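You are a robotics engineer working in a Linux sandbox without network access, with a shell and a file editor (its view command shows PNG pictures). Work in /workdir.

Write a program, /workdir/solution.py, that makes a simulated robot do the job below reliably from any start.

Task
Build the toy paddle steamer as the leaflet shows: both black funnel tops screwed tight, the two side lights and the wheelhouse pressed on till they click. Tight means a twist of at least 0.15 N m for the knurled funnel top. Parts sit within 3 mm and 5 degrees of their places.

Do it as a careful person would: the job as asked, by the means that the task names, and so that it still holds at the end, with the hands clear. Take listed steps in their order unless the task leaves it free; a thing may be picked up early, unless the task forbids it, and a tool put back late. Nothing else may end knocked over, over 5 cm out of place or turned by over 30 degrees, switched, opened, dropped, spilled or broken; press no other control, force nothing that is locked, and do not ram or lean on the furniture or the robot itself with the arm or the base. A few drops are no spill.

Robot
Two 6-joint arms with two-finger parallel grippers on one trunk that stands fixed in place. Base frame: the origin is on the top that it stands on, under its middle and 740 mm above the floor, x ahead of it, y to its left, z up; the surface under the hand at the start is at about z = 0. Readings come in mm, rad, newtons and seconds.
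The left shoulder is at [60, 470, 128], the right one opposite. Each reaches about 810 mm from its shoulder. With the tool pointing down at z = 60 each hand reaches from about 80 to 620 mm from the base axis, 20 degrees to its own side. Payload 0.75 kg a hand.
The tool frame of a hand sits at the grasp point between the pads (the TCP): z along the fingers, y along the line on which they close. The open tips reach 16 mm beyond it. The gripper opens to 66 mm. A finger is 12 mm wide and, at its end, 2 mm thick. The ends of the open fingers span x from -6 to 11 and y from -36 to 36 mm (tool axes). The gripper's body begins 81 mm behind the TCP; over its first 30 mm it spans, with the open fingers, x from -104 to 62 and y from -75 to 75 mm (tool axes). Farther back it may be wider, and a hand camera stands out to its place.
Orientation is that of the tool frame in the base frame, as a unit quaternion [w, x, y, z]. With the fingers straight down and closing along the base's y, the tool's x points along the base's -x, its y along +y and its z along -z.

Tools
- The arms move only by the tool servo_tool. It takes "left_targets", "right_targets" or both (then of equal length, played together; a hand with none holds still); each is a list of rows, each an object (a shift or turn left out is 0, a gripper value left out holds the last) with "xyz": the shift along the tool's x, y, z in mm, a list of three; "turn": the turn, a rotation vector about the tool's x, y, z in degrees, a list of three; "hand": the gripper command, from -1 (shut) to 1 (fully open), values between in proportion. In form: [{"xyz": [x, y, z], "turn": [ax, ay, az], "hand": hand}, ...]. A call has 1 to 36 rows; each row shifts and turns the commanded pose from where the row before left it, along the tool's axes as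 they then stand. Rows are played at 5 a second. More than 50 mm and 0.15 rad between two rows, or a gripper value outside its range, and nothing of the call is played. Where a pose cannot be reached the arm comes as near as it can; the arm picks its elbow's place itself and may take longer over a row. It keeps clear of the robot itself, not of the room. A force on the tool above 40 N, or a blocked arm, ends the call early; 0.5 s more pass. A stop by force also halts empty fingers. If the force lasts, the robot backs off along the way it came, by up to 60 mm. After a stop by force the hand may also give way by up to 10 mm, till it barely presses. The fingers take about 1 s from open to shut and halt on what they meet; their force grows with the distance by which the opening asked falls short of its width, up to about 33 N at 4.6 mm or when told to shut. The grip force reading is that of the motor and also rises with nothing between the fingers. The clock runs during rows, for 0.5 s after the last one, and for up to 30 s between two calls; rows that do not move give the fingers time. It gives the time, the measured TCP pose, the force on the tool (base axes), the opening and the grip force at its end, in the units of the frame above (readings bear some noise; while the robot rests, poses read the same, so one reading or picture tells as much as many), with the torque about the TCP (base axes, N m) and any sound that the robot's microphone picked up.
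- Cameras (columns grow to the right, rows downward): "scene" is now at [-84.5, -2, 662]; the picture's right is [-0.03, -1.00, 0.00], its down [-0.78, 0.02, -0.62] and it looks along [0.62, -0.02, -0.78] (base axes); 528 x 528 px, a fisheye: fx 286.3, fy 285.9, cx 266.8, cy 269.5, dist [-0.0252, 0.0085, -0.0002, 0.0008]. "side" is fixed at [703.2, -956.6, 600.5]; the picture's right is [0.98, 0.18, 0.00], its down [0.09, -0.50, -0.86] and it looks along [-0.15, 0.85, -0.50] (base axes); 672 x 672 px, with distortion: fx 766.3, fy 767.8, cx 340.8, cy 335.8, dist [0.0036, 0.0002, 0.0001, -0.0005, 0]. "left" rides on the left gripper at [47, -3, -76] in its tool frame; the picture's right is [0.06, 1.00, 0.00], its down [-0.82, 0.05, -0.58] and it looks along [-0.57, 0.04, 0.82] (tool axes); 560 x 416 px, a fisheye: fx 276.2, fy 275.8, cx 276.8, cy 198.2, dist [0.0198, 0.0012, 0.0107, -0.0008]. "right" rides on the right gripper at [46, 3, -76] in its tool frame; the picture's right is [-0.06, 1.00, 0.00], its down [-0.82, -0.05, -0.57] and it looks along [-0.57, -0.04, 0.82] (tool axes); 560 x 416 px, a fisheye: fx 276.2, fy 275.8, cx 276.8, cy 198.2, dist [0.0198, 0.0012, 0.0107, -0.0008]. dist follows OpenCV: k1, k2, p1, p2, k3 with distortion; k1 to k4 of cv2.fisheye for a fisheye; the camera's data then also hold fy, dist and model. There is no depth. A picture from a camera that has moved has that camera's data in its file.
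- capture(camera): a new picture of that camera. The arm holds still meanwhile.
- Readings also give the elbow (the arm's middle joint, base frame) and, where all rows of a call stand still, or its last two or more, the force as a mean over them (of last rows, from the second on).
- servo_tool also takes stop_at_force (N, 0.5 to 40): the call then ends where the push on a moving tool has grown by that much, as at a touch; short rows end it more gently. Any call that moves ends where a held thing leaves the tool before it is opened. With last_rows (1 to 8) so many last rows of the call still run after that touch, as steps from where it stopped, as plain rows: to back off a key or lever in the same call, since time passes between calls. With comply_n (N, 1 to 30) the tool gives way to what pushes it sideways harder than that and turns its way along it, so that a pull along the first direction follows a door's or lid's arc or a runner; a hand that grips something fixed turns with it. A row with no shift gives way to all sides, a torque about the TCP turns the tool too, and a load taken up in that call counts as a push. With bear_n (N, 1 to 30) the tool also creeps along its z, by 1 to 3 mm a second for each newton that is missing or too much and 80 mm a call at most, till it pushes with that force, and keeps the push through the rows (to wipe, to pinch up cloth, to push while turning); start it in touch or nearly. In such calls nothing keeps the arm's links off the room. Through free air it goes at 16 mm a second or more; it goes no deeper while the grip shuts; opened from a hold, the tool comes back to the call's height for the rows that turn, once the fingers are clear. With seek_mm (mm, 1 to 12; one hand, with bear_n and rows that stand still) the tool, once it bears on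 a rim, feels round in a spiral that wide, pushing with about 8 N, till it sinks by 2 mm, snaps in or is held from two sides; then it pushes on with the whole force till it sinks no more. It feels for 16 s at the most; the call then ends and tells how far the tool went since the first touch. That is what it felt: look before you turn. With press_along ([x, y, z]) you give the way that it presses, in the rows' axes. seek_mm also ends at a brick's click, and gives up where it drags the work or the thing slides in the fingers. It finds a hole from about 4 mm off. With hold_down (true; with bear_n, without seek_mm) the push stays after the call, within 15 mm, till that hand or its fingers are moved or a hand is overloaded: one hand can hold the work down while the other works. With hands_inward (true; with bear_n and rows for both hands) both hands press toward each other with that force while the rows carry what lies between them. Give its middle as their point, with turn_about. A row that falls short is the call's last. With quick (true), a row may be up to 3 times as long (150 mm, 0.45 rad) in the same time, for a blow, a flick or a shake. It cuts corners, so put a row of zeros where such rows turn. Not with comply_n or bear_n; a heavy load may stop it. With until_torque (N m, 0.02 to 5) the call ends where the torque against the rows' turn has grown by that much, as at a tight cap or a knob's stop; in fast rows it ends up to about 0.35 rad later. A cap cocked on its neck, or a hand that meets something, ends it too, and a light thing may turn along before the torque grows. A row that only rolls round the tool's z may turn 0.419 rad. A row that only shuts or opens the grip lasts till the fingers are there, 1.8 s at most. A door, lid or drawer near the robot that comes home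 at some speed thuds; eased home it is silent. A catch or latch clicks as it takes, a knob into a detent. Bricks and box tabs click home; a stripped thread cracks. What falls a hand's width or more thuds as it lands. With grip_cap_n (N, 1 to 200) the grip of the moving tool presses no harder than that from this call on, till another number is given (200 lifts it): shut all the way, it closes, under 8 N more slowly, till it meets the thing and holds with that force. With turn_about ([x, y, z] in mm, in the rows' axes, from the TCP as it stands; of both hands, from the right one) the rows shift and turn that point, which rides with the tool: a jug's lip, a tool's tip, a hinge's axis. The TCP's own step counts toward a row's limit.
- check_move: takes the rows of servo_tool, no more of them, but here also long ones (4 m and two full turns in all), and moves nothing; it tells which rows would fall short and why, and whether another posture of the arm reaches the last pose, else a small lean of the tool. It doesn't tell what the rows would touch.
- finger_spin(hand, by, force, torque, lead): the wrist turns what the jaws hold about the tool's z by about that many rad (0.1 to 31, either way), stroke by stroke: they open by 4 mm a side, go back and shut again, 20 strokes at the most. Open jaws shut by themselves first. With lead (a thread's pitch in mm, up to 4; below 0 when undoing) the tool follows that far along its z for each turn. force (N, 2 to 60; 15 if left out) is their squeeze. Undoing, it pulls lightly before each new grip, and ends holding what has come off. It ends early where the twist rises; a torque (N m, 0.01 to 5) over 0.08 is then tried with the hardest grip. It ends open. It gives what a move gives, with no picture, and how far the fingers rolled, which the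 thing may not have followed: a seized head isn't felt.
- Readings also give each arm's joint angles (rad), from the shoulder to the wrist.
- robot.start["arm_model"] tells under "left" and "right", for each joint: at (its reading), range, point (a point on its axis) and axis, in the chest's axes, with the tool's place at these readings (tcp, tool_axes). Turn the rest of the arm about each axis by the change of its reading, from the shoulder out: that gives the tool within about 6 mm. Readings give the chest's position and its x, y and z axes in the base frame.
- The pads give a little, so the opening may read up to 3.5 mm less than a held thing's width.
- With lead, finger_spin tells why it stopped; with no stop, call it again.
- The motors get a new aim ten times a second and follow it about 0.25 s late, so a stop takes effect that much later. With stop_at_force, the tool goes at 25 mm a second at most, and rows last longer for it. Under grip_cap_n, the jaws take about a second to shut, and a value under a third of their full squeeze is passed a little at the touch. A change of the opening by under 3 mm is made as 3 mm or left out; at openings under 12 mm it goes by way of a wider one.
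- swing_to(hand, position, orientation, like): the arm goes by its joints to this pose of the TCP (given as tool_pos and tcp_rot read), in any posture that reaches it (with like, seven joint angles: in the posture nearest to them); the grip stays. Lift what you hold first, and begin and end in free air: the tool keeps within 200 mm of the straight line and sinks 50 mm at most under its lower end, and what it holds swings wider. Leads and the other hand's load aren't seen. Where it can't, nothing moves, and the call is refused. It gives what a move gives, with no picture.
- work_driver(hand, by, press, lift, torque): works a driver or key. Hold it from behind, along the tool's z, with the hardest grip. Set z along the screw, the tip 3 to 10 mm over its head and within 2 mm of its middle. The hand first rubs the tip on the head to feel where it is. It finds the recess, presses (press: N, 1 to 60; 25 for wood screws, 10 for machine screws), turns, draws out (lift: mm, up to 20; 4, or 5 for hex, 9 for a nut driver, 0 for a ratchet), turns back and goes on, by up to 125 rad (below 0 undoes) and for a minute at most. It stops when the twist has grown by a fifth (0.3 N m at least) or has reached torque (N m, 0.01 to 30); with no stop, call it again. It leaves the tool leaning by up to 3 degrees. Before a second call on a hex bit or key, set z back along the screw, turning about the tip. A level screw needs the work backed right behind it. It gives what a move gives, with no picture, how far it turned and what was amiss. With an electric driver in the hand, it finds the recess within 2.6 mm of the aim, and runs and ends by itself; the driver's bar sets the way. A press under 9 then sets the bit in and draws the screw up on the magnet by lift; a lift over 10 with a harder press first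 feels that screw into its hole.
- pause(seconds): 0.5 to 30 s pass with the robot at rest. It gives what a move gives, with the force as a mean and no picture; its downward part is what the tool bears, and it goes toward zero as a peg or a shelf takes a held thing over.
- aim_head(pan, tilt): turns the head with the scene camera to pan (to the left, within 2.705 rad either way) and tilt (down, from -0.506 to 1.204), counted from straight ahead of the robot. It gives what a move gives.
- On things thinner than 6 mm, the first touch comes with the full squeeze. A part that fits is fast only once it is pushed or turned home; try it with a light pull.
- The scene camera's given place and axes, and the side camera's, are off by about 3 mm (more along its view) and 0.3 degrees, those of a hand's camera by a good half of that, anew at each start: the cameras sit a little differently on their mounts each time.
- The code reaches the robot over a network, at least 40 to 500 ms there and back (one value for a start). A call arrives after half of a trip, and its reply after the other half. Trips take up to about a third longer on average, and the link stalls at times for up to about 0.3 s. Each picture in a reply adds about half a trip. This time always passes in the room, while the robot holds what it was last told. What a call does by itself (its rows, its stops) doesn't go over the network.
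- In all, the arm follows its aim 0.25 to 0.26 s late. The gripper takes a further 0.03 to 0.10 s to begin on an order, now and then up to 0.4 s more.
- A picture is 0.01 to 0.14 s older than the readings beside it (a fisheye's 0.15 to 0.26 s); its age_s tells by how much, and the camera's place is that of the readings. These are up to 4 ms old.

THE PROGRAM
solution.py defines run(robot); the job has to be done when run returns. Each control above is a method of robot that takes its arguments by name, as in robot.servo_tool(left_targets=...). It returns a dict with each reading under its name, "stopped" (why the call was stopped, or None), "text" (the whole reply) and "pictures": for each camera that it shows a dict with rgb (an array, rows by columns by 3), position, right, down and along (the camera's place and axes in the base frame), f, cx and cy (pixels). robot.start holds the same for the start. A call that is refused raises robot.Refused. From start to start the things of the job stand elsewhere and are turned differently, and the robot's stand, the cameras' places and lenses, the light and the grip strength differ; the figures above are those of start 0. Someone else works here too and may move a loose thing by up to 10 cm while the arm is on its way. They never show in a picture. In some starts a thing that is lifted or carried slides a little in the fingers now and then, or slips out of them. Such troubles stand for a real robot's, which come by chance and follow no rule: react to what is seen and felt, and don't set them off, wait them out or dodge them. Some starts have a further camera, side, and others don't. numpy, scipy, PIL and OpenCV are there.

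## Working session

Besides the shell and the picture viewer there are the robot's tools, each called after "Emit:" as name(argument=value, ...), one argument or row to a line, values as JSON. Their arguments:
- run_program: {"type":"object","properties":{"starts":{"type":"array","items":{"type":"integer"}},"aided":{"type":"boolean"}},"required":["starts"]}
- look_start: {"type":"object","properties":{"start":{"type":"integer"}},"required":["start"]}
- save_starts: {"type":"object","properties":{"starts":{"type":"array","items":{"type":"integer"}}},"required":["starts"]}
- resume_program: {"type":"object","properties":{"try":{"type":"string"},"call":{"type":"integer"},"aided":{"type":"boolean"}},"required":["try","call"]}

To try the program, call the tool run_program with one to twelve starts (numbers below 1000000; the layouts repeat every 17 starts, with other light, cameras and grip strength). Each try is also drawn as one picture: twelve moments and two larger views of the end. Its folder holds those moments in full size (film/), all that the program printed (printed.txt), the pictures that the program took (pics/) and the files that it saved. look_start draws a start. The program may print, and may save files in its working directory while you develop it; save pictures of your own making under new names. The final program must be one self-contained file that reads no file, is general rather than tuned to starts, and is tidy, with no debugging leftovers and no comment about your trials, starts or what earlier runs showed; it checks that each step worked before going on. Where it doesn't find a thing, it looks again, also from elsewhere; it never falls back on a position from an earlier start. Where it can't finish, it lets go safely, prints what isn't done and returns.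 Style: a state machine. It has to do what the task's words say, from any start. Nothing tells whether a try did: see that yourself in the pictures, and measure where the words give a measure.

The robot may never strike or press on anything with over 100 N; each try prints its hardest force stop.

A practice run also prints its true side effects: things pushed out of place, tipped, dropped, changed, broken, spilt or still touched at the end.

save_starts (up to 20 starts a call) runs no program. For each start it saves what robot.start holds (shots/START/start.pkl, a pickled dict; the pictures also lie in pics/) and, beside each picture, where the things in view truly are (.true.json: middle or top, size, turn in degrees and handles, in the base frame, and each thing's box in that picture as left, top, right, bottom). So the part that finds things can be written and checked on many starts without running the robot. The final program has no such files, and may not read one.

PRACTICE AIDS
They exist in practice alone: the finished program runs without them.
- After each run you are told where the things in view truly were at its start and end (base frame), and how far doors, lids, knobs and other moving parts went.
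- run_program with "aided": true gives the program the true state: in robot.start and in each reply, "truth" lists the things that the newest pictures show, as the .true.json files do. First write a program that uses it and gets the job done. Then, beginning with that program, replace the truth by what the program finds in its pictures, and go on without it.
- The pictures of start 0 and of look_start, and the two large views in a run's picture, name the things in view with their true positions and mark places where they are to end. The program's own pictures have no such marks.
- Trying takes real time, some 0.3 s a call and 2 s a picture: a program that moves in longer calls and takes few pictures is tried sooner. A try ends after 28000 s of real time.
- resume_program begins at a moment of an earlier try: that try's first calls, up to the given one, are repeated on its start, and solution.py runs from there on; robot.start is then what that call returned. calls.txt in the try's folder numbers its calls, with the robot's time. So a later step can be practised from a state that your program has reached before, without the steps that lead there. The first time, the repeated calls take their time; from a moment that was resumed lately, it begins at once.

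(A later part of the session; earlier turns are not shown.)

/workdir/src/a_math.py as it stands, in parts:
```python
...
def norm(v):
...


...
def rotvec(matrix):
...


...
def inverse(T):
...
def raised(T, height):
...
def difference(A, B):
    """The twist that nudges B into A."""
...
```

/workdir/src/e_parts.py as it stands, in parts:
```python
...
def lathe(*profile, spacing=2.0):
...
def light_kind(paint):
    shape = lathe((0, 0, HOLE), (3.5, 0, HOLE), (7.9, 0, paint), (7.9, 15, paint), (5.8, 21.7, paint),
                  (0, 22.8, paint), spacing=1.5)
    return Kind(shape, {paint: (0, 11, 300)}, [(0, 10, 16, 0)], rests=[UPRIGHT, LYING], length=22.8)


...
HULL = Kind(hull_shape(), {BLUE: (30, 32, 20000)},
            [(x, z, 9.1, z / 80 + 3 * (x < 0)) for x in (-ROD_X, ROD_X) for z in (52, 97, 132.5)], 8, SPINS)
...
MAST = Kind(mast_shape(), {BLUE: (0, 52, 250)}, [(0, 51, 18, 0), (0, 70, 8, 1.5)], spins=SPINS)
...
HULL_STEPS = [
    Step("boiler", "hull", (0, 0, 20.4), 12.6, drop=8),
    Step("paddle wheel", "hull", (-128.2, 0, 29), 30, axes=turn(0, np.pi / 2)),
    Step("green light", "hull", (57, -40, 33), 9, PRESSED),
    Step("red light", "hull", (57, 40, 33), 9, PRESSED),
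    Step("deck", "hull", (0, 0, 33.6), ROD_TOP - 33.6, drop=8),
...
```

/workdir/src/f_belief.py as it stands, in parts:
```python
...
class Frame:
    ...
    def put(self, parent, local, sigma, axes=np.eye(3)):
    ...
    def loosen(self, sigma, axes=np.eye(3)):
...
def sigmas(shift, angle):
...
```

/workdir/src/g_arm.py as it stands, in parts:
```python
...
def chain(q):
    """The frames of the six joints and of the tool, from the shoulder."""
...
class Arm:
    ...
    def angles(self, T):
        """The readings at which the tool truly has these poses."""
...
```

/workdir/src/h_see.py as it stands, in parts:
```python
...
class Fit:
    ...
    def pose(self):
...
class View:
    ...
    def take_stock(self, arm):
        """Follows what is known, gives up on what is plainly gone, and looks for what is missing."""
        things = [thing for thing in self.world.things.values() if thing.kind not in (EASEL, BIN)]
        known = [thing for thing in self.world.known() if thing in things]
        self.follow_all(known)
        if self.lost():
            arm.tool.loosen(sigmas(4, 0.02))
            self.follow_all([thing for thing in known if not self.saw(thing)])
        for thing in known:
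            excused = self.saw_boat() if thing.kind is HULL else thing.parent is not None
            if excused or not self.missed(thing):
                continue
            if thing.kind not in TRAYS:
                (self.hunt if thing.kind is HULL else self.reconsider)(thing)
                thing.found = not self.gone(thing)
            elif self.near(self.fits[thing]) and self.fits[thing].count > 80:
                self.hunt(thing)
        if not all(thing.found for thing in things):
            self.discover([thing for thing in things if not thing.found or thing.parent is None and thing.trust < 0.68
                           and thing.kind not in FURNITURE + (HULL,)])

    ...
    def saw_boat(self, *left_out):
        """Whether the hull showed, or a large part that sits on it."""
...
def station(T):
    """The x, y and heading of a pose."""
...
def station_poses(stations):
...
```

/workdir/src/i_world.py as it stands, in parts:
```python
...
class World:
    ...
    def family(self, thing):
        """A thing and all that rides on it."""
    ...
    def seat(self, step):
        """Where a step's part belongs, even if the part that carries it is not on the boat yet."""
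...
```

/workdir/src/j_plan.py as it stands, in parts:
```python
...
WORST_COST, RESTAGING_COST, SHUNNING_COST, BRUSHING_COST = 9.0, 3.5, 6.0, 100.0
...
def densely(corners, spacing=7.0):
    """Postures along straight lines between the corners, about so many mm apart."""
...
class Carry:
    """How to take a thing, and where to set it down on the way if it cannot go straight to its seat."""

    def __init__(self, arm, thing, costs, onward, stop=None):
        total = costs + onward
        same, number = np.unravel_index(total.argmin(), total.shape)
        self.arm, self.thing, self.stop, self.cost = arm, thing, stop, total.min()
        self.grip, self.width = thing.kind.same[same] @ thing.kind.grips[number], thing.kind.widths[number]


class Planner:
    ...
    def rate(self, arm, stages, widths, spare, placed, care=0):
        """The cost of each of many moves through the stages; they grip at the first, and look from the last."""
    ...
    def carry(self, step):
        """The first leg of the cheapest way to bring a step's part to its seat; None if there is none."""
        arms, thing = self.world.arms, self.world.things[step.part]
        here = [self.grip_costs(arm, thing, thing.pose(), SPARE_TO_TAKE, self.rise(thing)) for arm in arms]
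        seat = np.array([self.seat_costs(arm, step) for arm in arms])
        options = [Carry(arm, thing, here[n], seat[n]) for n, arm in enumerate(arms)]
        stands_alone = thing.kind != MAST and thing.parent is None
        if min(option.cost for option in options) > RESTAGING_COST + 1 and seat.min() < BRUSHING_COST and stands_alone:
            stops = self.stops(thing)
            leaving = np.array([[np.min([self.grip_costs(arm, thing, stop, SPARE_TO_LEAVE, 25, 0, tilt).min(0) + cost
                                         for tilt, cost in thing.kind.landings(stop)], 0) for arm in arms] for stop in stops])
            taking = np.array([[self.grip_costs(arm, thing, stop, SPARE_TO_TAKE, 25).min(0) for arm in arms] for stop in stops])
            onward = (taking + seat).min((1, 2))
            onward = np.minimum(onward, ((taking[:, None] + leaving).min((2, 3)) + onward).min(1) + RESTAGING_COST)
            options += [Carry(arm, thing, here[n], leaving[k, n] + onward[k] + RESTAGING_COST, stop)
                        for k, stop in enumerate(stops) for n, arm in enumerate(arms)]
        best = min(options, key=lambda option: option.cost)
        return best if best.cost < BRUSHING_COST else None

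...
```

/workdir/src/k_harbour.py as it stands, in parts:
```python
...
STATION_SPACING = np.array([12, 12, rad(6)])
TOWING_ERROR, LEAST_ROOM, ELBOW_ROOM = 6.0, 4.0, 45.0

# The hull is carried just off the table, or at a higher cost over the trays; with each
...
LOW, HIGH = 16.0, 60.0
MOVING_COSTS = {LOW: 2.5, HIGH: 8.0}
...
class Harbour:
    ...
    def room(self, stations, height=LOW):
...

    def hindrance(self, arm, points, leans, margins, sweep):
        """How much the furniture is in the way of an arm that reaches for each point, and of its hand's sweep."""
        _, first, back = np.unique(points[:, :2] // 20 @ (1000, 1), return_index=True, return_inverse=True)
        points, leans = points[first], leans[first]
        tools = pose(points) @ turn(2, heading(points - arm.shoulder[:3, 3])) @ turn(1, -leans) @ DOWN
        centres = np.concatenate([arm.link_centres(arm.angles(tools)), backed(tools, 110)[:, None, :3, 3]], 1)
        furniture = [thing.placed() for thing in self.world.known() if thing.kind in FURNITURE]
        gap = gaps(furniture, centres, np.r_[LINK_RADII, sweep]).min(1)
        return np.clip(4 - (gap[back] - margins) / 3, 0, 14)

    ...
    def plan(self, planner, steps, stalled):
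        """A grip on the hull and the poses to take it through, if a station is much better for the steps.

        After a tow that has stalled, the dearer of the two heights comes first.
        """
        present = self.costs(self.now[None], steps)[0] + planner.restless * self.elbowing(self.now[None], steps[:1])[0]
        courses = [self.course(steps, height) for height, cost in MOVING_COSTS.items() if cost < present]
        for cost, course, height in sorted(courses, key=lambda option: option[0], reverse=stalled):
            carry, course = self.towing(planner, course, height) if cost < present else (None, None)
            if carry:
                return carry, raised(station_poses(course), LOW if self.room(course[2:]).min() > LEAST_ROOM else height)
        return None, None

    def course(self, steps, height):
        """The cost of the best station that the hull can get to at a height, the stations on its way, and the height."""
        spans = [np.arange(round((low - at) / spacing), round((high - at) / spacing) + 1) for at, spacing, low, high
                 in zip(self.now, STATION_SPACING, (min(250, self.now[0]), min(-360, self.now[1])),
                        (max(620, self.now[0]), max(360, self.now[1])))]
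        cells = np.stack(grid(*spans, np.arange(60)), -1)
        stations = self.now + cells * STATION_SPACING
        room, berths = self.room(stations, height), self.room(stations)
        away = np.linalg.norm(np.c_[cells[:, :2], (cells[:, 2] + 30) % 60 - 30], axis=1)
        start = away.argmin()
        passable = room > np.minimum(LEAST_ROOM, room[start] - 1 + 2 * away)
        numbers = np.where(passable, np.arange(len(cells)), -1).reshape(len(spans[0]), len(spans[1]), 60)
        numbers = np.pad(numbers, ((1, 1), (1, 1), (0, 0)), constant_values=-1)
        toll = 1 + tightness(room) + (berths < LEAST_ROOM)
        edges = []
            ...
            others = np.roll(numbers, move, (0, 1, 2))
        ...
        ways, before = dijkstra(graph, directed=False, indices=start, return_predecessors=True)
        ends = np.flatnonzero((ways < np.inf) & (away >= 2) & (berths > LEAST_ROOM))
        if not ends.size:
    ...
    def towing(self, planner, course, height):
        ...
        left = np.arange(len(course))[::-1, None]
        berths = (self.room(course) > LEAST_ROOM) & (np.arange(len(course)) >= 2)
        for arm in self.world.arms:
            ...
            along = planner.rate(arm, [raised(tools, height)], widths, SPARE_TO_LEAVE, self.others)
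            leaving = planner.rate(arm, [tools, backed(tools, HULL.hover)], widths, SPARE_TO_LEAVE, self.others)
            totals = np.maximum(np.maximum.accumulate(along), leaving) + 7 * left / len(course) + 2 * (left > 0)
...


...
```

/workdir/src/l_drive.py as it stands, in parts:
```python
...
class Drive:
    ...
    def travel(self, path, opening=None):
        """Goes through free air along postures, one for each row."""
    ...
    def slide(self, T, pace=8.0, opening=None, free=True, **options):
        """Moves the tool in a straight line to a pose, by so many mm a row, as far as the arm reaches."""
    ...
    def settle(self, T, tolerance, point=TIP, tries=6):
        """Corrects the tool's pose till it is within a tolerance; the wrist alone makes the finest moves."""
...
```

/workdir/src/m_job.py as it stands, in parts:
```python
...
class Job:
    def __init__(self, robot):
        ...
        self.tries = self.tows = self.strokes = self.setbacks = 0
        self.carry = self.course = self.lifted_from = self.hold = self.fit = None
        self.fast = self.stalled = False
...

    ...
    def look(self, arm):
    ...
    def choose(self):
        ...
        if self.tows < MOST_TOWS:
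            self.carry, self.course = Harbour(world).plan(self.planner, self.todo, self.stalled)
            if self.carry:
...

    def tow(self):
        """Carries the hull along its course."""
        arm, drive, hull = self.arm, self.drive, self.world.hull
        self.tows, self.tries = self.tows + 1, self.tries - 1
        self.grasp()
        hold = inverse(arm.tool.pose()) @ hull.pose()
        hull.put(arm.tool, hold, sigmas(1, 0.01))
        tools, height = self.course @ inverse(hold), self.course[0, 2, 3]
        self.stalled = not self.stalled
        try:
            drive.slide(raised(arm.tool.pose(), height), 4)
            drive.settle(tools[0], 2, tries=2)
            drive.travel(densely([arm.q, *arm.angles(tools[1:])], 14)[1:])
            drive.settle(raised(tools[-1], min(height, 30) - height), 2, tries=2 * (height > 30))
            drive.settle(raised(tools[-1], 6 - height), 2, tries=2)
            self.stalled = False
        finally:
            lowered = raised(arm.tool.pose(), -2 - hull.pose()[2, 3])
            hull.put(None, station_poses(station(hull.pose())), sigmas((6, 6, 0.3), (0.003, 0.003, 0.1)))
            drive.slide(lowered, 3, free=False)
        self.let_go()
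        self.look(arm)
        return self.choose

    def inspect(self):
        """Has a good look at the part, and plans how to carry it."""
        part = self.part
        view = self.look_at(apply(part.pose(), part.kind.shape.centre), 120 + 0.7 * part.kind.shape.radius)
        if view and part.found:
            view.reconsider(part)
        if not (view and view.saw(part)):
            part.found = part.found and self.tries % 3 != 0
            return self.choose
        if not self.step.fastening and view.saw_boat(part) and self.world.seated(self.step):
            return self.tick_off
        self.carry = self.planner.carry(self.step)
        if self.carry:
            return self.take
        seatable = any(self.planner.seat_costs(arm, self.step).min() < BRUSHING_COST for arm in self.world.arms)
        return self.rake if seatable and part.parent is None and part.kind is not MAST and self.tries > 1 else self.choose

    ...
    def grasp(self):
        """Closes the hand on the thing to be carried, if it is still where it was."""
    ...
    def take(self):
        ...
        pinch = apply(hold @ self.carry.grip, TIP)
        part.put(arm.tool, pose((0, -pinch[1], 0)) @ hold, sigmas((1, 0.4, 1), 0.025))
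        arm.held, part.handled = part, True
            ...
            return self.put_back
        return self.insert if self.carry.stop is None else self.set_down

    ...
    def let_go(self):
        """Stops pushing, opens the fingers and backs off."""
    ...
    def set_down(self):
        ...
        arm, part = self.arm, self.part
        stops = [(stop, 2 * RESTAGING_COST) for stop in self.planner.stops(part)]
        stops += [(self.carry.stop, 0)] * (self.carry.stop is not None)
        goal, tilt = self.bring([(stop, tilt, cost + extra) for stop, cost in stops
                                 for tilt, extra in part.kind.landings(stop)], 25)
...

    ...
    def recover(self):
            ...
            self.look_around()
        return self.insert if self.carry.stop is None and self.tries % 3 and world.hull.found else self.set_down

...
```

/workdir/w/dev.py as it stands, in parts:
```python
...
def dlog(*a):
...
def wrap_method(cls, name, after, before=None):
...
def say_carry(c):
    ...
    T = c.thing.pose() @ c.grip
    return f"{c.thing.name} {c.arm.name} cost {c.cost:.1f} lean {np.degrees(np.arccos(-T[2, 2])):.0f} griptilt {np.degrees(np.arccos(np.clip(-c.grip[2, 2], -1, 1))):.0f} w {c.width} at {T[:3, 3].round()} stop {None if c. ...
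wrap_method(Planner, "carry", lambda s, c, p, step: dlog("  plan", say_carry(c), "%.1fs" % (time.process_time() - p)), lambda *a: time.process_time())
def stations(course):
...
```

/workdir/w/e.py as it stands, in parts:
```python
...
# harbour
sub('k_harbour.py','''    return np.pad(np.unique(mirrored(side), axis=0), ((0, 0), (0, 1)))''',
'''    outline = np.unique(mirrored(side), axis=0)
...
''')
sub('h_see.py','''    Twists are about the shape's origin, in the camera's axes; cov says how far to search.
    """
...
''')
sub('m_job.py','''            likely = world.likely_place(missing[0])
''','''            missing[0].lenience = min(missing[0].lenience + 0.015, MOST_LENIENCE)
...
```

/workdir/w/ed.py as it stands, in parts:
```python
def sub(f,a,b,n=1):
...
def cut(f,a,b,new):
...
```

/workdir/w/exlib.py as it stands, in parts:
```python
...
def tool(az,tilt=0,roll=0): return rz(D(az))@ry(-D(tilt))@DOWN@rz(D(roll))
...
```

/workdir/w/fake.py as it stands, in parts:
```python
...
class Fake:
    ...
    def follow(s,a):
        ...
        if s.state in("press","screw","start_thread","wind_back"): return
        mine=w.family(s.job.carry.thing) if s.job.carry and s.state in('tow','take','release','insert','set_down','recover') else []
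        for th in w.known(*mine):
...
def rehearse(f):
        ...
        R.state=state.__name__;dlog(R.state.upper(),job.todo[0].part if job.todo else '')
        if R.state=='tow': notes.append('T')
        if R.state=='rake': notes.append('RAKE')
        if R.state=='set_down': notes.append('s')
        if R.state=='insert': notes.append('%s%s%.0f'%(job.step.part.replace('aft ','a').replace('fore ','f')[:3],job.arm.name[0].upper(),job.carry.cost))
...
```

View /workdir/start0/pics/000_side.png

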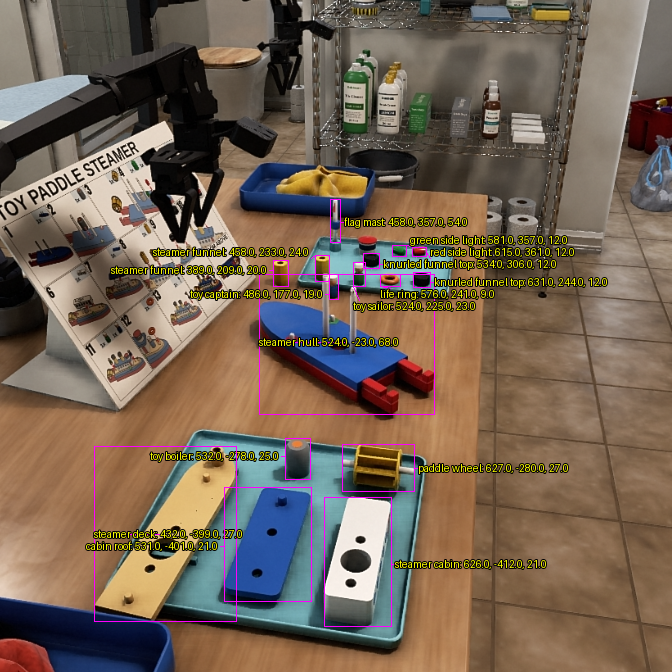

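```bash
cd /workdir/w; cat > t63.py <<'EOF'
import re,sys,glob
names=None
for run in sorted(glob.glob('../runs/%s_start*'%sys.argv[1])):
    log=open(run+'/dev.txt').read().split('\n');last=0;row=[];takes=0;pecks=0
    for l in log:
        m=re.match(r'\[(\d+) (\d+)\] ([A-Z_]+) ',l)
        if 'lower from' in l: pecks+=1
        if not m: continue
        if m.group(3)=='TAKE': takes+=1
        if m.group(3)=='TICK_OFF': row.append('%3d/%d/%d'%(int(m.group(1))-last,takes,pecks));last=int(m.group(1));takes=pecks=0
    print(run[-3:],' '.join(row))
print('    '+' '.join('%7s'%n for n in 'boiler wheel green red deck cabin roof afun ffun atop ftop house sailor capt ring mast'.split()))
EOF
python t63.py 039
```

```text
t60  98/1/1  34/1/1 228/6/5  83/3/1  44/1/1  46/1/1  39/1/1  52/1/1  37/1/1  99/1/1 101/1/1  35/1/1  45/1/1  33/1/1  42/1/1  32/1/1
t61 110/1/2  33/1/1 136/3/2  64/2/1  47/1/1  48/1/1  44/1/1  87/1/1  32/1/1 106/1/1 115/1/1  40/1/1  29/1/1  27/1/1  49/1/2  32/1/1
t62  93/1/1  38/1/1 103/4/1  65/2/1  39/1/1  37/1/1  38/1/1  36/1/1  56/1/1 120/1/1 100/1/1  31/1/1  30/1/1  29/1/1  30/1/1  27/1/1
t63 155/2/1  36/1/1  56/1/2  64/2/1  49/1/1  44/1/1  87/3/1  56/1/1  44/1/1 115/1/1 104/1/1  47/1/1  50/2/1  34/1/1  89/1/4  35/1/1
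t65  83/1/1  35/1/1  87/3/1  83/2/2  42/1/1  49/1/1  44/1/1  81/1/1  41/1/1 110/1/1 116/1/1  35/1/1  42/1/1  35/1/1  62/1/2  34/1/1
t66  88/1/1  33/1/1  81/3/1  93/3/1  40/1/1  46/1/1  40/1/1  49/1/1  35/1/1 108/1/1  99/1/1  38/1/1  35/1/1  32/1/1  66/1/2  31/1/1
t68  91/2/1  33/1/1 110/4/1 138/2/5  42/1/1  45/1/1  43/1/1  70/1/1  47/1/1 159/2/1 108/1/1  37/1/1  58/1/2  46/1/1  30/1/1  34/1/1
t69 119/1/1  31/1/1 114/4/1 263/10/1  58/1/1  45/1/1  46/1/1  62/1/1  46/1/1 112/1/1 131/2/1  34/1/1  33/1/1  33/1/1  30/1/1  29/1/1
t74  81/1/1  34/1/1  68/2/1 142/5/1  45/1/1  45/1/1  40/1/1  56/1/1  34/1/1 105/1/1 120/1/1  45/2/1  33/1/1  34/1/1  40/1/1  43/1/1
t75  86/1/1  30/1/1  84/3/1 176/5/1  49/1/1  73/2/1  36/1/1  32/1/1  64/1/1 109/1/1 158/2/1  40/1/1  39/1/1  35/1/1  29/1/1  31/1/1
t76  98/1/1  33/1/1  66/2/1 188/5/1  41/1/1  46/1/1  37/1/1 363/2/13  32/1/1 137/1/2 124/1/2  45/1/1  89/1/4  48/1/1 155/2/4  97/1/4
t84  82/1/1  37/1/1 236/9/1 131/3/2  53/1/1  51/1/1  45/1/1 184/2/1
     boiler   wheel   green     red    deck   cabin    roof    afun    ffun    atop    ftop   house  sailor    capt    ring    mast
```

```bash
cd /workdir/w; cat > e1.py <<'EOF'
from ed import *
# lights: dark base
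sub('e_parts.py','''lathe((0, 0, HOLE), (3.5, 0, HOLE), (7.9, 0, paint), (7.9, 15, paint), (5.8, 21.7, paint),
                  (0, 22.8, paint), spacing=1.5)''','''lathe((0, 0, HOLE), (7.9, 0, HOLE), (7.9, 15, paint), (5.8, 21.7, paint), (0, 22.8, paint), spacing=1.5)''')
# stops with onward costs
sub('j_plan.py','''    """How to take a thing, and where to set it down on the way if it cannot go straight to its seat."""

    def __init__(self, arm, thing, costs, onward, stop=None):
        total = costs + onward
        same, number = np.unravel_index(total.argmin(), total.shape)
        self.arm, self.thing, self.stop, self.cost = arm, thing, stop, total.min()
        self.grip, self.width = thing.kind.same[same] @ thing.kind.grips[number], thing.kind.widths[number]
''','''    """How to take a thing.

    If it cannot go straight to its seat, stops lists where it could be set down, each with the cost from there on.
    """

    def __init__(self, arm, thing, costs, onward, stops=()):
        total = costs + onward
        same, number = np.unravel_index(total.argmin(), total.shape)
        self.arm, self.thing, self.stops, self.cost = arm, thing, stops, total.min()
        self.spin, self.width = thing.kind.same[same], thing.kind.widths[number]
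        self.grip = self.spin @ thing.kind.grips[number]
''')
sub('j_plan.py','''        stands_alone = thing.kind != MAST and thing.parent is None
        if min(option.cost for option in options) > RESTAGING_COST + 1 and seat.min() < BRUSHING_COST and stands_alone:
            stops = self.stops(thing)
''','''        awkward = min(option.cost for option in options) > RESTAGING_COST + 1 and seat.min() < BRUSHING_COST
        stops = self.stops(thing) if awkward and thing.kind is not MAST and thing.parent is None else []
        if stops:
''')
sub('j_plan.py','''            options += [Carry(arm, thing, here[n], leaving[k, n] + onward[k] + RESTAGING_COST, stop)
                        for k, stop in enumerate(stops) for n, arm in enumerate(arms)]
''','''            options += [Carry(arm, thing, here[n], (leaving[:, n] + onward[:, None]).min(0) + RESTAGING_COST,
                              list(zip(stops, np.minimum(onward, BRUSHING_COST)))) for n, arm in enumerate(arms)]
''')
sub('m_job.py','''pose((0, -pinch[1], 0)) @ hold, sigmas''','''pose((0, -pinch[1], 0)) @ hold @ self.carry.spin, sigmas''')
sub('m_job.py','''return self.insert if self.carry.stop is None else self.set_down''','''return self.set_down if self.carry.stops else self.insert''')
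sub('m_job.py','''        stops = [(stop, 2 * RESTAGING_COST) for stop in self.planner.stops(part)]
        stops += [(self.carry.stop, 0)] * (self.carry.stop is not None)
''','''        stops = self.carry.stops or [(stop, 0) for stop in self.planner.stops(part)]
''')
sub('m_job.py','''self.insert if self.carry.stop is None and self.tries % 3''','''self.insert if not self.carry.stops and self.tries % 3''')
sub('h_see.py','''excused = self.saw_boat() if thing.kind is HULL else thing.parent is not None''','''excused = thing.parent is not None or thing.kind is HULL and self.saw_boat()''')
# harbour
sub('k_harbour.py','''TOWING_ERROR, LEAST_ROOM, ELBOW_ROOM = 6.0, 4.0, 45.0
''','''TOWING_ERROR, LEAST_ROOM, BERTH_ROOM, ELBOW_ROOM = 6.0, 4.0, 9.0, 45.0
EMPTY_REACH, LADEN_REACH = 720.0, 650.0
''')
sub('k_harbour.py','''    def hindrance(''','''    def within_reach(self, arm, stations):
        """Whether an arm can carry the hull at each station; at full stretch, its friction would pass for a blow."""
        world = self.world
        nearest = min(norm(self.now[:2] - either.shoulder[:2, 3]) for either in world.arms)
        most = np.interp(len(world.family(world.hull)) - 1, (0, len(HULL_STEPS)), (EMPTY_REACH, LADEN_REACH))
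        return np.linalg.norm(stations[:, :2] - arm.shoulder[:2, 3], axis=1) < max(most, nearest + 15)

    def hindrance(''')
sub('k_harbour.py','''        """A grip on the hull and the poses to take it through, if a station is much better for the steps.

        After a tow that has stalled, the dearer of the two heights comes first.
        """''','''        """A grip on the hull, the poses to take it through and its berths, if a station is much better for the steps.

        A berth is the number of a pose under which the table is free. After a tow that has stalled,
        the dearer courses come first.
        """''')
sub('k_harbour.py','''[self.course(steps, height) for height, cost in MOVING_COSTS.items() if cost < present]''','''[self.course(steps, arm, height) for arm in self.world.arms
                   for height, cost in MOVING_COSTS.items() if cost < present]''')
sub('k_harbour.py','''                return carry, raised(station_poses(course), LOW if self.room(course[2:]).min() > LEAST_ROOM else height)
        return None, None

    def course(self, steps, height):
        """The cost of the best station that the hull can get to at a height, the stations on its way, and the height."""''','''                room = self.room(course)
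                poses = raised(station_poses(course), LOW if room[2:].min() > LEAST_ROOM else height)
                return carry, poses, [0, *np.flatnonzero(room[1:] > BERTH_ROOM) + 1]
        return None, None, None

    def course(self, steps, arm, height):
        """The cost of the best station to which an arm can take the hull at a height, the way there, and the height."""''')
sub('k_harbour.py','''        passable = room > np.minimum(LEAST_ROOM, room[start] - 1 + 2 * away)
''','''        passable = (room > np.minimum(LEAST_ROOM, room[start] - 1 + 2 * away)) & self.within_reach(arm, stations)
''')
sub('k_harbour.py','''(away >= 2) & (berths > LEAST_ROOM))''','''(away >= 2) & (berths > BERTH_ROOM))''')
sub('k_harbour.py','''berths = (self.room(course) > LEAST_ROOM) &''','''berths = (self.room(course) > BERTH_ROOM) &''')
sub('k_harbour.py','''            leaving = planner.rate(arm, [tools, backed''','''            along += (np.maximum(0.7 - arm.angles(raised(tools, height))[..., 2], 0) / 0.08) ** 2
            along[~self.within_reach(arm, course)] = np.inf
            leaving = planner.rate(arm, [tools, backed''')
# tow
sub('m_job.py','''self.carry = self.course = self.lifted_from''','''self.carry = self.course = self.berths = self.lifted_from''')
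sub('m_job.py','''self.carry, self.course = Harbour''','''self.carry, self.course, self.berths = Harbour''')
cut('m_job.py','    def tow(self):','    def inspect(self):','''    def tow(self):
        """Lifts the hull and carries it along its course."""
        arm, drive, hull = self.arm, self.drive, self.world.hull
        self.tows, self.tries = self.tows + 1, self.tries - 1
        self.grasp()
        hull.put(arm.tool, inverse(arm.tool.pose()) @ hull.pose(), sigmas(1, 0.01))
        self.stalled = not self.stalled
        with suppress(Setback):
            drive.slide(raised(arm.tool.pose(), self.course[0, 2, 3]), 4)
            drive.settle(self.course[0] @ inverse(hull.local), 2, tries=2)
            self.steer(self.berths[-1])
            self.stalled = False
        return self.moor

    def progress(self):
        """The number of the pose on its course that the hull is nearest to."""
        off = (self.course - self.world.hull.pose())[:, :2] * (100, 0, 0, 1)
        return np.linalg.norm(off, axis=(1, 2)).argmin()

    def steer(self, berth):
        """Takes the hull along its course to hang over a berth."""
        arm, here = self.arm, self.progress()
        poses = self.course[np.linspace(berth, here, abs(berth - here), endpoint=False).round().astype(int)[::-1]]
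        if len(poses):
            self.drive.travel(densely([arm.q, *arm.angles(poses @ inverse(self.world.hull.local))], 14)[1:])

    def land(self, berth):
        """Looks how the hull hangs in the fingers, and lowers it over a berth till it is just off the table."""
        drive, hull, over = self.drive, self.world.hull, self.course[berth]
        hull.loosen(sigmas(0.5, (0.01, 0.01, 0.02)), self.arm.tool.pose()[:3, :3].T)
        self.look(self.arm)
        for height in [height for height in (HIGH, 35, LOW, 6) if height <= over[2, 3]]:
            drive.settle(raised(over, height - over[2, 3]) @ inverse(hull.local), 2, tries=2)

    def moor(self):
        """Sets the hull down at the nearest berth; where it lands on something, it is taken to another."""
        arm, drive, hull = self.arm, self.drive, self.world.hull
        for _ in range(3):
            berth = min(self.berths, key=lambda berth: abs(berth - self.progress()))
            with suppress(Setback):
                self.steer(berth)
                self.land(berth)
                break
            self.berths = [other for other in self.berths if abs(other - berth) > 2 or other == 0]
            with suppress(Setback):
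                drive.slide(raised(arm.tool.pose(), self.course[0, 2, 3] - hull.pose()[2, 3]), 4)
        lowered = raised(arm.tool.pose(), -2 - hull.pose()[2, 3])
        hull.put(None, station_poses(station(hull.pose())), sigmas((6, 6, 0.3), (0.003, 0.003, 0.1)))
        drive.slide(lowered, 3, free=False)
        self.let_go()
        self.look(arm)
        return self.choose

''')
EOF
cat ed.py; python e1.py; cat ../src/f_belief.py; grep -n "stop\b\|\.stop\|course" dev.py fake.py build.py | cut -c1-200
```

```text
def sub(f,a,b,n=1):
    f='/workdir/src/'+f+('' if f.endswith('.py') else '.py')
    s=open(f).read(); assert s.count(a)>=1,(f,a); open(f,'w').write(s.replace(a,b) if n==0 else s.replace(a,b,n))
def cut(f,a,b,new):
    f='/workdir/src/'+f+('' if f.endswith('.py') else '.py')
    s=open(f).read(); i=s.index(a); j=s.index(b,i) if b else len(s); open(f,'w').write(s[:i]+new+s[j:])


# ---------------------------------------------------------------------------
# Belief: one Kalman filter over the arms' errors, the cameras and all things
# ---------------------------------------------------------------------------

class Belief:
    """The joint uncertainty of all frames; each frame keeps its own best guess."""

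    def __init__(self):
        self.frames = []
        self.cov = np.zeros((0, 0))

    def enrol(self, frame):
        self.frames.append(frame)
        self.cov = np.pad(self.cov, (0, 6))
        return slice(len(self.cov) - 6, len(self.cov))

    def relative(self, thing, camera):
        """How the errors move a thing, about its own origin, in a camera's axes."""
        about = twist_map(thing.pose()[:3, 3], camera.pose()[:3, :3])
        return np.linalg.solve(about, thing.slope() - camera.slope())

    def learn(self, slope, noise, weight, pull):
        """Takes in a measurement of slope @ errors, given as information matrix and vector.

        A large correction leaves a little doubt behind, as the slopes hold only nearby.
        """
        shared = self.cov @ slope.T
        gain = shared @ np.linalg.inv(np.eye(len(slope)) + weight @ (slope @ shared + noise))
        self.cov -= gain @ weight @ shared.T
        self.cov = (self.cov + self.cov.T) / 2
        change = gain @ pull
        self.cov += np.diag((0.06 * change) ** 2)
        for frame in self.frames:
            frame.nudge(change[frame.span])


class Frame:
    """An uncertain pose, relative to a parent frame or to the robot's base."""

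    lenience = 0.0

    def __init__(self, belief, parent=None, local=np.eye(4), sigma=0.0):
        self.belief, self.span = belief, belief.enrol(self)
        self.put(parent, local, sigma)

    def put(self, parent, local, sigma, axes=np.eye(3)):
        self.parent, self.local = parent, local
        self.belief.cov[self.span] = self.belief.cov[:, self.span] = 0
        self.loosen(sigma, axes)

    def loosen(self, sigma, axes=np.eye(3)):
        root = twist_map(np.zeros(3), axes) * sigma
        self.belief.cov[self.span, self.span] += root @ root.T

    def pose(self):
        return self.local if self.parent is None else self.parent.pose() @ self.local

    def rides_on(self, other):
        return self.parent is not None and (self.parent is other or self.parent.rides_on(other))

    def slope(self):
        """How the errors move this frame, as a twist about the base origin."""
        above = np.eye(4) if self.parent is None else self.parent.pose()
        slope = np.zeros((6, len(self.belief.cov))) if self.parent is None else self.parent.slope()
        slope[:, self.span] = self.own_slope(above)
        return slope

    def own_slope(self, above):
        return twist_map(apply(above, self.local[:3, 3]), above[:3, :3])

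    def nudge(self, change):
        self.local = nudged(self.local, change)


class Thing(Frame):
    def __init__(self, belief, name, kind):
        super().__init__(belief)
        self.name, self.kind = name, kind
        self.found, self.handled, self.trust = False, False, 0.0

    def placed(self):
        return self.kind.shape, self.pose()

    def jolt(self):
        """How far a knock may shift it: on its floor, on the boat, or between the fingers."""
        if self.parent is None:
            return resting_sigmas(self.kind, self.local, 4) / (1, 1, 1, 1, 1, 3)
        return sigmas(2, 0.05) if isinstance(self.parent, Thing) else sigmas((3, 0.2, 3), (0.03, 0.2, 0.03))


def sigmas(shift, angle):
    return np.r_[np.broadcast_to(shift, 3), np.broadcast_to(angle, 3)].astype(float)


def resting_sigmas(kind, T, shift):
    """How far a thing at rest may be from a guess; plates may lie across ribs and rims, and a dropped thing may lean."""
    if min(abs(between(T[:3, 2], UP) - between(rest[:3, 2], UP)) for rest in kind.rests) > 0.15:
        return sigmas(shift, 0.1)
    yaw = 0.001 if kind.round and abs(T[2, 2]) > 0.7 else 0.12 if kind.large else 0.3
    if kind in PLATES:
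        return sigmas((shift, shift, 5), (0.06, 0.06, yaw))
    if kind.round:
        return sigmas((shift, shift, 0.6), (0.02, 0.02, yaw))
    return sigmas((shift, shift, 0.3), (0.003, 0.003, yaw))
dev.py:95:    return f"{c.thing.name} {c.arm.name} cost {c.cost:.1f} lean {np.degrees(np.arccos(-T[2, 2])):.0f} griptilt {np.degrees(np.arccos(np.clip(-c.grip[2, 2], -1, 1))):.0f} w {c.width} at {T[:3
dev.py:97:def stations(course):
dev.py:98:    return None if course is None else (len(course), [np.r_[T[:2, 3], np.degrees(heading(T[:3, 0]))].round() for T in course[[0, -1]]])
dev.py:100:wrap_method(Harbour, "course", lambda s, c, p, steps, h: c[0] < s.costs(s.now[None], steps)[0] and dlog("  course", h, ends(c[1]), "cost %.1f now %.1f" % (c[0], s.costs(s.now[None], steps)[
dev.py:118:        if dev_stop(job, name): break
dev.py:127:def dev_stop(job, name):
build.py:17:        else: src+='\ndef dev_stop(job, name):\n    return %s\n'%a
```

```bash
cd /workdir/w; cat > e2.py <<'EOF'
from ed import *
cut('m_job.py','        poses = self.course[np.linspace(berth','    def moor(self):','''        poses = self.course[here + 1:berth + 1] if berth > here else self.course[berth:here][::-1]
        if len(poses):
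            self.drive.travel(densely([arm.q, *arm.angles(poses @ inverse(self.world.hull.local))], 14)[1:])

    def land(self, berth):
        """Looks how the hull hangs in the fingers, and lowers it over a berth till it is just off the table."""
        hull, over = self.world.hull, self.course[berth]
        hull.loosen(sigmas(0.5, (0.01, 0.01, 0.02)), self.arm.tool.pose()[:3, :3].T)
        self.look(self.arm)
        for sink in np.linspace(0, over[2, 3] - 6, 3):
            self.drive.settle(raised(over, -sink) @ inverse(hull.local), 2, tries=2)

''')
s=open('dev.py').read()
s=s.replace('''stop {None if c.stop is None else (c.stop[:3, 3].round(), c.stop[:3, 2].round(1))}"''','''stops {len(c.stops)}"''')
s=s.replace('lambda s, c, p, steps, h: c[0] <','lambda s, c, p, steps, arm, h: c[0] <').replace('dlog("  course", h,','dlog("  course", arm.name, h,')
s+='''
wrap_method(Job, "bring", lambda j, o, p, *a, **k: dlog("  brought to", o[0][:3, 3].round(), o[0][:3, 2].round(1), "tilt %.0f" % np.degrees(norm(rotvec(o[1][:3, :3])))))
wrap_method(Job, "land", lambda j, o, p, b: dlog("  landed at berth", b, "of", len(j.course), "hold moved", difference(j.world.hull.local, p) * (1, 1, 1, 57, 57, 57), "off", difference(j.world.hull.pose(), j.course[b]) * (1, 1, 1, 57, 57, 57)), lambda j, b: j.world.hull.local)
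'''
open('dev.py','w').write(s)
s=open('fake.py').read()
s=s.replace("in('tow','take'","in('tow','moor','take'")
s=s.replace("if R.state=='tow': notes.append('T')","""if R.state=='tow':
            q=job.arm.angles(job.course@job.carry.grip);e=station(job.course[-1])
            notes.append('T%s%.0f(%.0f,%.0f,%.0f|q%.2f r%.0f)'%(job.arm.name[0].upper(),job.course[0,2,3],e[0],e[1],e[2]*57.3,q[:,2].min(),np.linalg.norm(chain(q)[6][:,:2,3],axis=1).max()))""")
open('fake.py','w').write(s)
EOF
python e2.py; cat fk.sh; time ./fk.sh 039_start84 032_start81 039_start76 039_start69
```

```text
#!/bin/bash
# fk.sh runs... : offline rehearsals on two cores
cd /workdir/w; printf '%s\n' "$@" | xargs -P2 -I{} sh -c 'python fake.py {} -v > fk_{}.txt 2>&1'
for r in "$@"; do grep "towing\|looks\|Error\|File\|Not done" fk_$r.txt | sed 's/array//g; s/np.float64//g; s/ griptilt.*stop None//; s/  towing hull//; s/\[ */[/g; s/,  */,/g; s/\.//g' | tr '\n' ';' | cut -c1-900; echo; done
 right cost 17 lean 20 griptilt 20 w 91 at [572 -95  61] stops 0 (12,[([549,-81,-31]),([501,-213,-31])]); right cost 17 lean 20 griptilt 20 w 91 at [572 -95  61] stops 0 (12,[([549,-81,-31]),([501,-213,-31])]); right cost 17 lean 20 griptilt 20 w 91 at [572 -95  61] stops 0 (12,[([549,-81,-31]),([501,-213,-31])]); right cost 17 lean 20 griptilt 20 w 91 at [572 -95  61] stops 0 (12,[([549,-81,-31]),([501,-213,-31])]); right cost 17 lean 20 griptilt 20 w 91 at [572 -95  61] stops 0 (12,[([549,-81,-31]),([501,-213,-31])]); right cost 17 lean 20 griptilt 20 w 91 at [572 -95  61] stops 0 (12,[([549,-81,-31]),([501,-213,-31])]);Not done: boiler,paddle wheel,green light,red light,deck,cabin,roof,aft funnel,fore funnel,aft top,fore top,wheelhouse,sailor,captain,life ring,mast;039_start84 t 162 looks 26 cpu 130 TR16(501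,-213,-31|q071 r636) [tow: the thing is not where it was] TR16(501,-213,-31|q0

 right cost 17 lean 20 griptilt 20 w 91 at [469 -59  60] stops 0 (17,[([473,-31,-99]),([509,-199,-3])]); right cost 17 lean 20 griptilt 20 w 91 at [469 -59  60] stops 0 (17,[([473,-31,-99]),([509,-199,-3])]); right cost 17 lean 20 griptilt 20 w 91 at [469 -59  60] stops 0 (17,[([473,-31,-99]),([509,-199,-3])]); right cost 17 lean 20 griptilt 20 w 91 at [469 -59  60] stops 0 (17,[([473,-31,-99]),([509,-199,-3])]); right cost 17 lean 20 griptilt 20 w 91 at [469 -59  60] stops 0 (17,[([473,-31,-99]),([509,-199,-3])]); right cost 17 lean 20 griptilt 20 w 91 at [469 -59  60] stops 0 (17,[([473,-31,-99]),([509,-199,-3])]);Not done: boiler,paddle wheel,green light,red light,deck,cabin,roof,aft funnel,fore funnel,aft top,fore top,wheelhouse,sailor,captain,life ring,mast;032_start81 t 147 looks 26 cpu 106 TR16(509,-199,-3|q093 r577) [tow: the thing is not where it was] TR16(509,-199,-3|q093 r577)

 left cost 15 lean 20 griptilt 20 w 91 at [523  62  61] stops 0 (13,[([498,49,30]),([390,37,102])]); left cost 15 lean 20 griptilt 20 w 91 at [523  62  61] stops 0 (13,[([498,49,30]),([390,37,102])]); left cost 15 lean 20 griptilt 20 w 91 at [523  62  61] stops 0 (13,[([498,49,30]),([390,37,102])]); left cost 15 lean 20 griptilt 20 w 91 at [523  62  61] stops 0 (13,[([498,49,30]),([390,37,102])]); left cost 15 lean 20 griptilt 20 w 91 at [523  62  61] stops 0 (13,[([498,49,30]),([390,37,102])]); left cost 15 lean 20 griptilt 20 w 91 at [523  62  61] stops 0 (13,[([498,49,30]),([390,37,102])]);Not done: boiler,paddle wheel,green light,red light,deck,cabin,roof,aft funnel,fore funnel,aft top,fore top,wheelhouse,sailor,captain,life ring,mast;039_start76 t 153 looks 26 cpu 112 TL16(390,37,102|q087 r613) [tow: the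 thing is not where it was] TL16(390,37,102|q087 r614) [tow: the thing is not wh

 right cost 64 lean 30 griptilt 30 w 91 at [512 -76  60] stops 0 (20,[([537,-64,-157]),([500,-36,-271])]); right cost 64 lean 30 griptilt 30 w 91 at [512 -76  60] stops 0 (20,[([537,-64,-157]),([500,-36,-271])]); right cost 64 lean 30 griptilt 30 w 91 at [512 -76  60] stops 0 (20,[([537,-64,-157]),([500,-36,-271])]); right cost 64 lean 30 griptilt 30 w 91 at [512 -76  60] stops 0 (20,[([537,-64,-157]),([500,-36,-271])]); right cost 64 lean 30 griptilt 30 w 91 at [512 -76  60] stops 0 (20,[([537,-64,-157]),([500,-36,-271])]); right cost 64 lean 30 griptilt 30 w 91 at [512 -76  60] stops 0 (20,[([537,-64,-157]),([500,-36,-271])]);Not done: boiler,paddle wheel,green light,red light,deck,cabin,roof,aft funnel,fore funnel,aft top,fore top,wheelhouse,sailor,captain,life ring,mast;039_start69 t 145 looks 26 cpu 103 TR16(500,-36,89|q073 r647) [tow: the thing is not where it was] TR16(500,-36,89|

real	3m54.355s
user	7m9.800s
sys	0m19.218s
```

```bash
cd /workdir/w; cat fake.py; cat fk.sh; wc -l ../src/*
```

```text
# offline rehearsal: kinematic robot, the surveyed world taken as true, no pictures, no contact
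import os;os.environ['OPENBLAS_NUM_THREADS']='1'
from core import *
import core,sys,tempfile
class FakeView:
    def saw(s,t): return t.found
    def reconsider(s,t): return False
    def left_its_place(s,t): return False
    def follow(s,t,*a): return True
    def __getattr__(s,n): return lambda *a,**k: True
class Fake:
    class Refused(Exception): pass
    def __init__(s,job):
        s.job=job;s.q={a.name:a.q.copy() for a in job.world.arms};s.T={a.name:chain(job.drives[a].aim)[6] for a in job.world.arms}
        s.w={'left':66,'right':66};s.t=0;s.hits={};s.state='';s.looks=0
    def rep(s):
        r=dict(stopped=None,text='',t=s.t);DEV['t']=s.t
        for a in s.job.world.arms:
            T=a.shoulder@chain(s.q[a.name])[6];h=a.name
            r.update({h+'_tool_pos':T[:3,3],h+'_tcp_rot':np.roll(Rotation.from_matrix(T[:3,:3]).as_quat(),1),h+'_width':s.w[h],h+'_joint angles':[0]*7,h+'_ft_force':[0,0,0],h+'_torque':[0,0,0]})
        return r
    def follow(s,a):
        h=a.name;aim=solve(s.T[h]);c=aim-sag(aim);s.q[h]=np.clip(s.q[h],c-play(aim),c+play(aim))
        w=s.job.world
        if s.state in("press","screw","start_thread","wind_back"): return
        mine=w.family(s.job.carry.thing) if s.job.carry and s.state in('tow','moor','take','release','insert','set_down','recover') else []
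        for th in w.known(*mine):
            g=gaps([th.placed()],s.job.planner.balls(a,s.q[h],s.w[h]),np.r_[BALLS[:,3],LINK_RADII-8]).min()
            if g<-.5: k=(s.job.todo[0].part if s.job.todo else '',s.state,th.name);s.hits[k]=min(s.hits.get(k,0),round(g,1))
    def servo_tool(s,**k):
        for a in s.job.world.arms:
            for row in k.get(a.name+'_targets',[]):
                assert norm(row.get('xyz',[0]))<50 and norm(rad(row.get('turn',[0])))<(.15 if any(row.get('turn',[0,0])[:2]) else .419)
                s.T[a.name]=s.T[a.name]@pose(row.get('xyz',[0,0,0]),rot(rad(row.get('turn',[0,0,0]))));s.t+=.2
                if 'hand' in row:
                    assert abs(row['hand'])<=1
                    s.w[a.name]=max(33*(row['hand']+1),s.job.carry.width-1.5 if row['hand']==-1 and s.job.carry else 0)
                s.follow(a)
        s.t+=.8;return s.rep()
    def swing_to(s,hand,position,orientation,like):
        a=[a for a in s.job.world.arms if a.name==hand][0]
        s.T[hand]=inverse(a.shoulder)@pose(position,Rotation.from_quat(np.roll(orientation,-1)).as_matrix());s.follow(a);return s.rep()
    def pause(s,**k): s.t+=1;return s.rep()
    aim_head=pause
def rehearse(f):
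    job=load(f);R=Fake(job);job.robot=R;job.planner=Planner(job.world);job.setbacks=0
    for d in job.drives.values(): d.robot=R;d.bias*=0;d.drags=[]
    def look(arm): R.t+=2;R.looks+=1;return FakeView()
    job.look=look;job.look_around=lambda:None
    def screw(): return job.release
    def press(): return job.release
    job.screw=screw;job.press=press
    state=job.choose;notes=[];t0=time.time()
    while state:
        R.state=state.__name__;dlog(R.state.upper(),job.todo[0].part if job.todo else '')
        if R.state=='tow':
            q=job.arm.angles(job.course@job.carry.grip);e=station(job.course[-1])
            notes.append('T%s%.0f(%.0f,%.0f,%.0f|q%.2f r%.0f)'%(job.arm.name[0].upper(),job.course[0,2,3],e[0],e[1],e[2]*57.3,q[:,2].min(),np.linalg.norm(chain(q)[6][:,:2,3],axis=1).max()))
        if R.state=='rake': notes.append('RAKE')
        if R.state=='set_down': notes.append('s')
        if R.state=='insert': notes.append('%s%s%.0f'%(job.step.part.replace('aft ','a').replace('fore ','f')[:3],job.arm.name[0].upper(),job.carry.cost))
        try: state=state()
        except Setback as e: notes.append('[%s: %s]'%(R.state,e));state=job.recover
    print(f.split('/')[-2],'t %.0f looks %d cpu %.0f'%(R.t,R.looks,time.time()-t0),' '.join(notes),R.hits or '',flush=True)
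if __name__=='__main__':
    if '-v' in sys.argv: core.VERBOSE[0]=True
    for d in sys.argv[1:]:
        if d!='-v': rehearse(d if d.endswith('pkl') else sorted(glob.glob(f'/workdir/runs/{d}/s*_choose.pkl'))[0])
#!/bin/bash
# fk.sh runs... : offline rehearsals on two cores
cd /workdir/w; printf '%s\n' "$@" | xargs -P2 -I{} sh -c 'python fake.py {} -v > fk_{}.txt 2>&1'
for r in "$@"; do grep "towing\|looks\|Error\|File\|Not done" fk_$r.txt | sed 's/array//g; s/np.float64//g; s/ griptilt.*stop None//; s/  towing hull//; s/\[ */[/g; s/,  */,/g; s/\.//g' | tr '\n' ';' | cut -c1-900; echo; done
   118 ../src/a_math.py
   143 ../src/b_colour.py
   208 ../src/c_shape.py
    87 ../src/d_edges.py
   190 ../src/e_parts.py
   106 ../src/f_belief.py
   173 ../src/g_arm.py
   343 ../src/h_see.py
    77 ../src/h_tumble.py
    98 ../src/i_world.py
   276 ../src/j_plan.py
   184 ../src/k_harbour.py
   189 ../src/l_drive.py
   596 ../src/m_job.py
  2788 total
```

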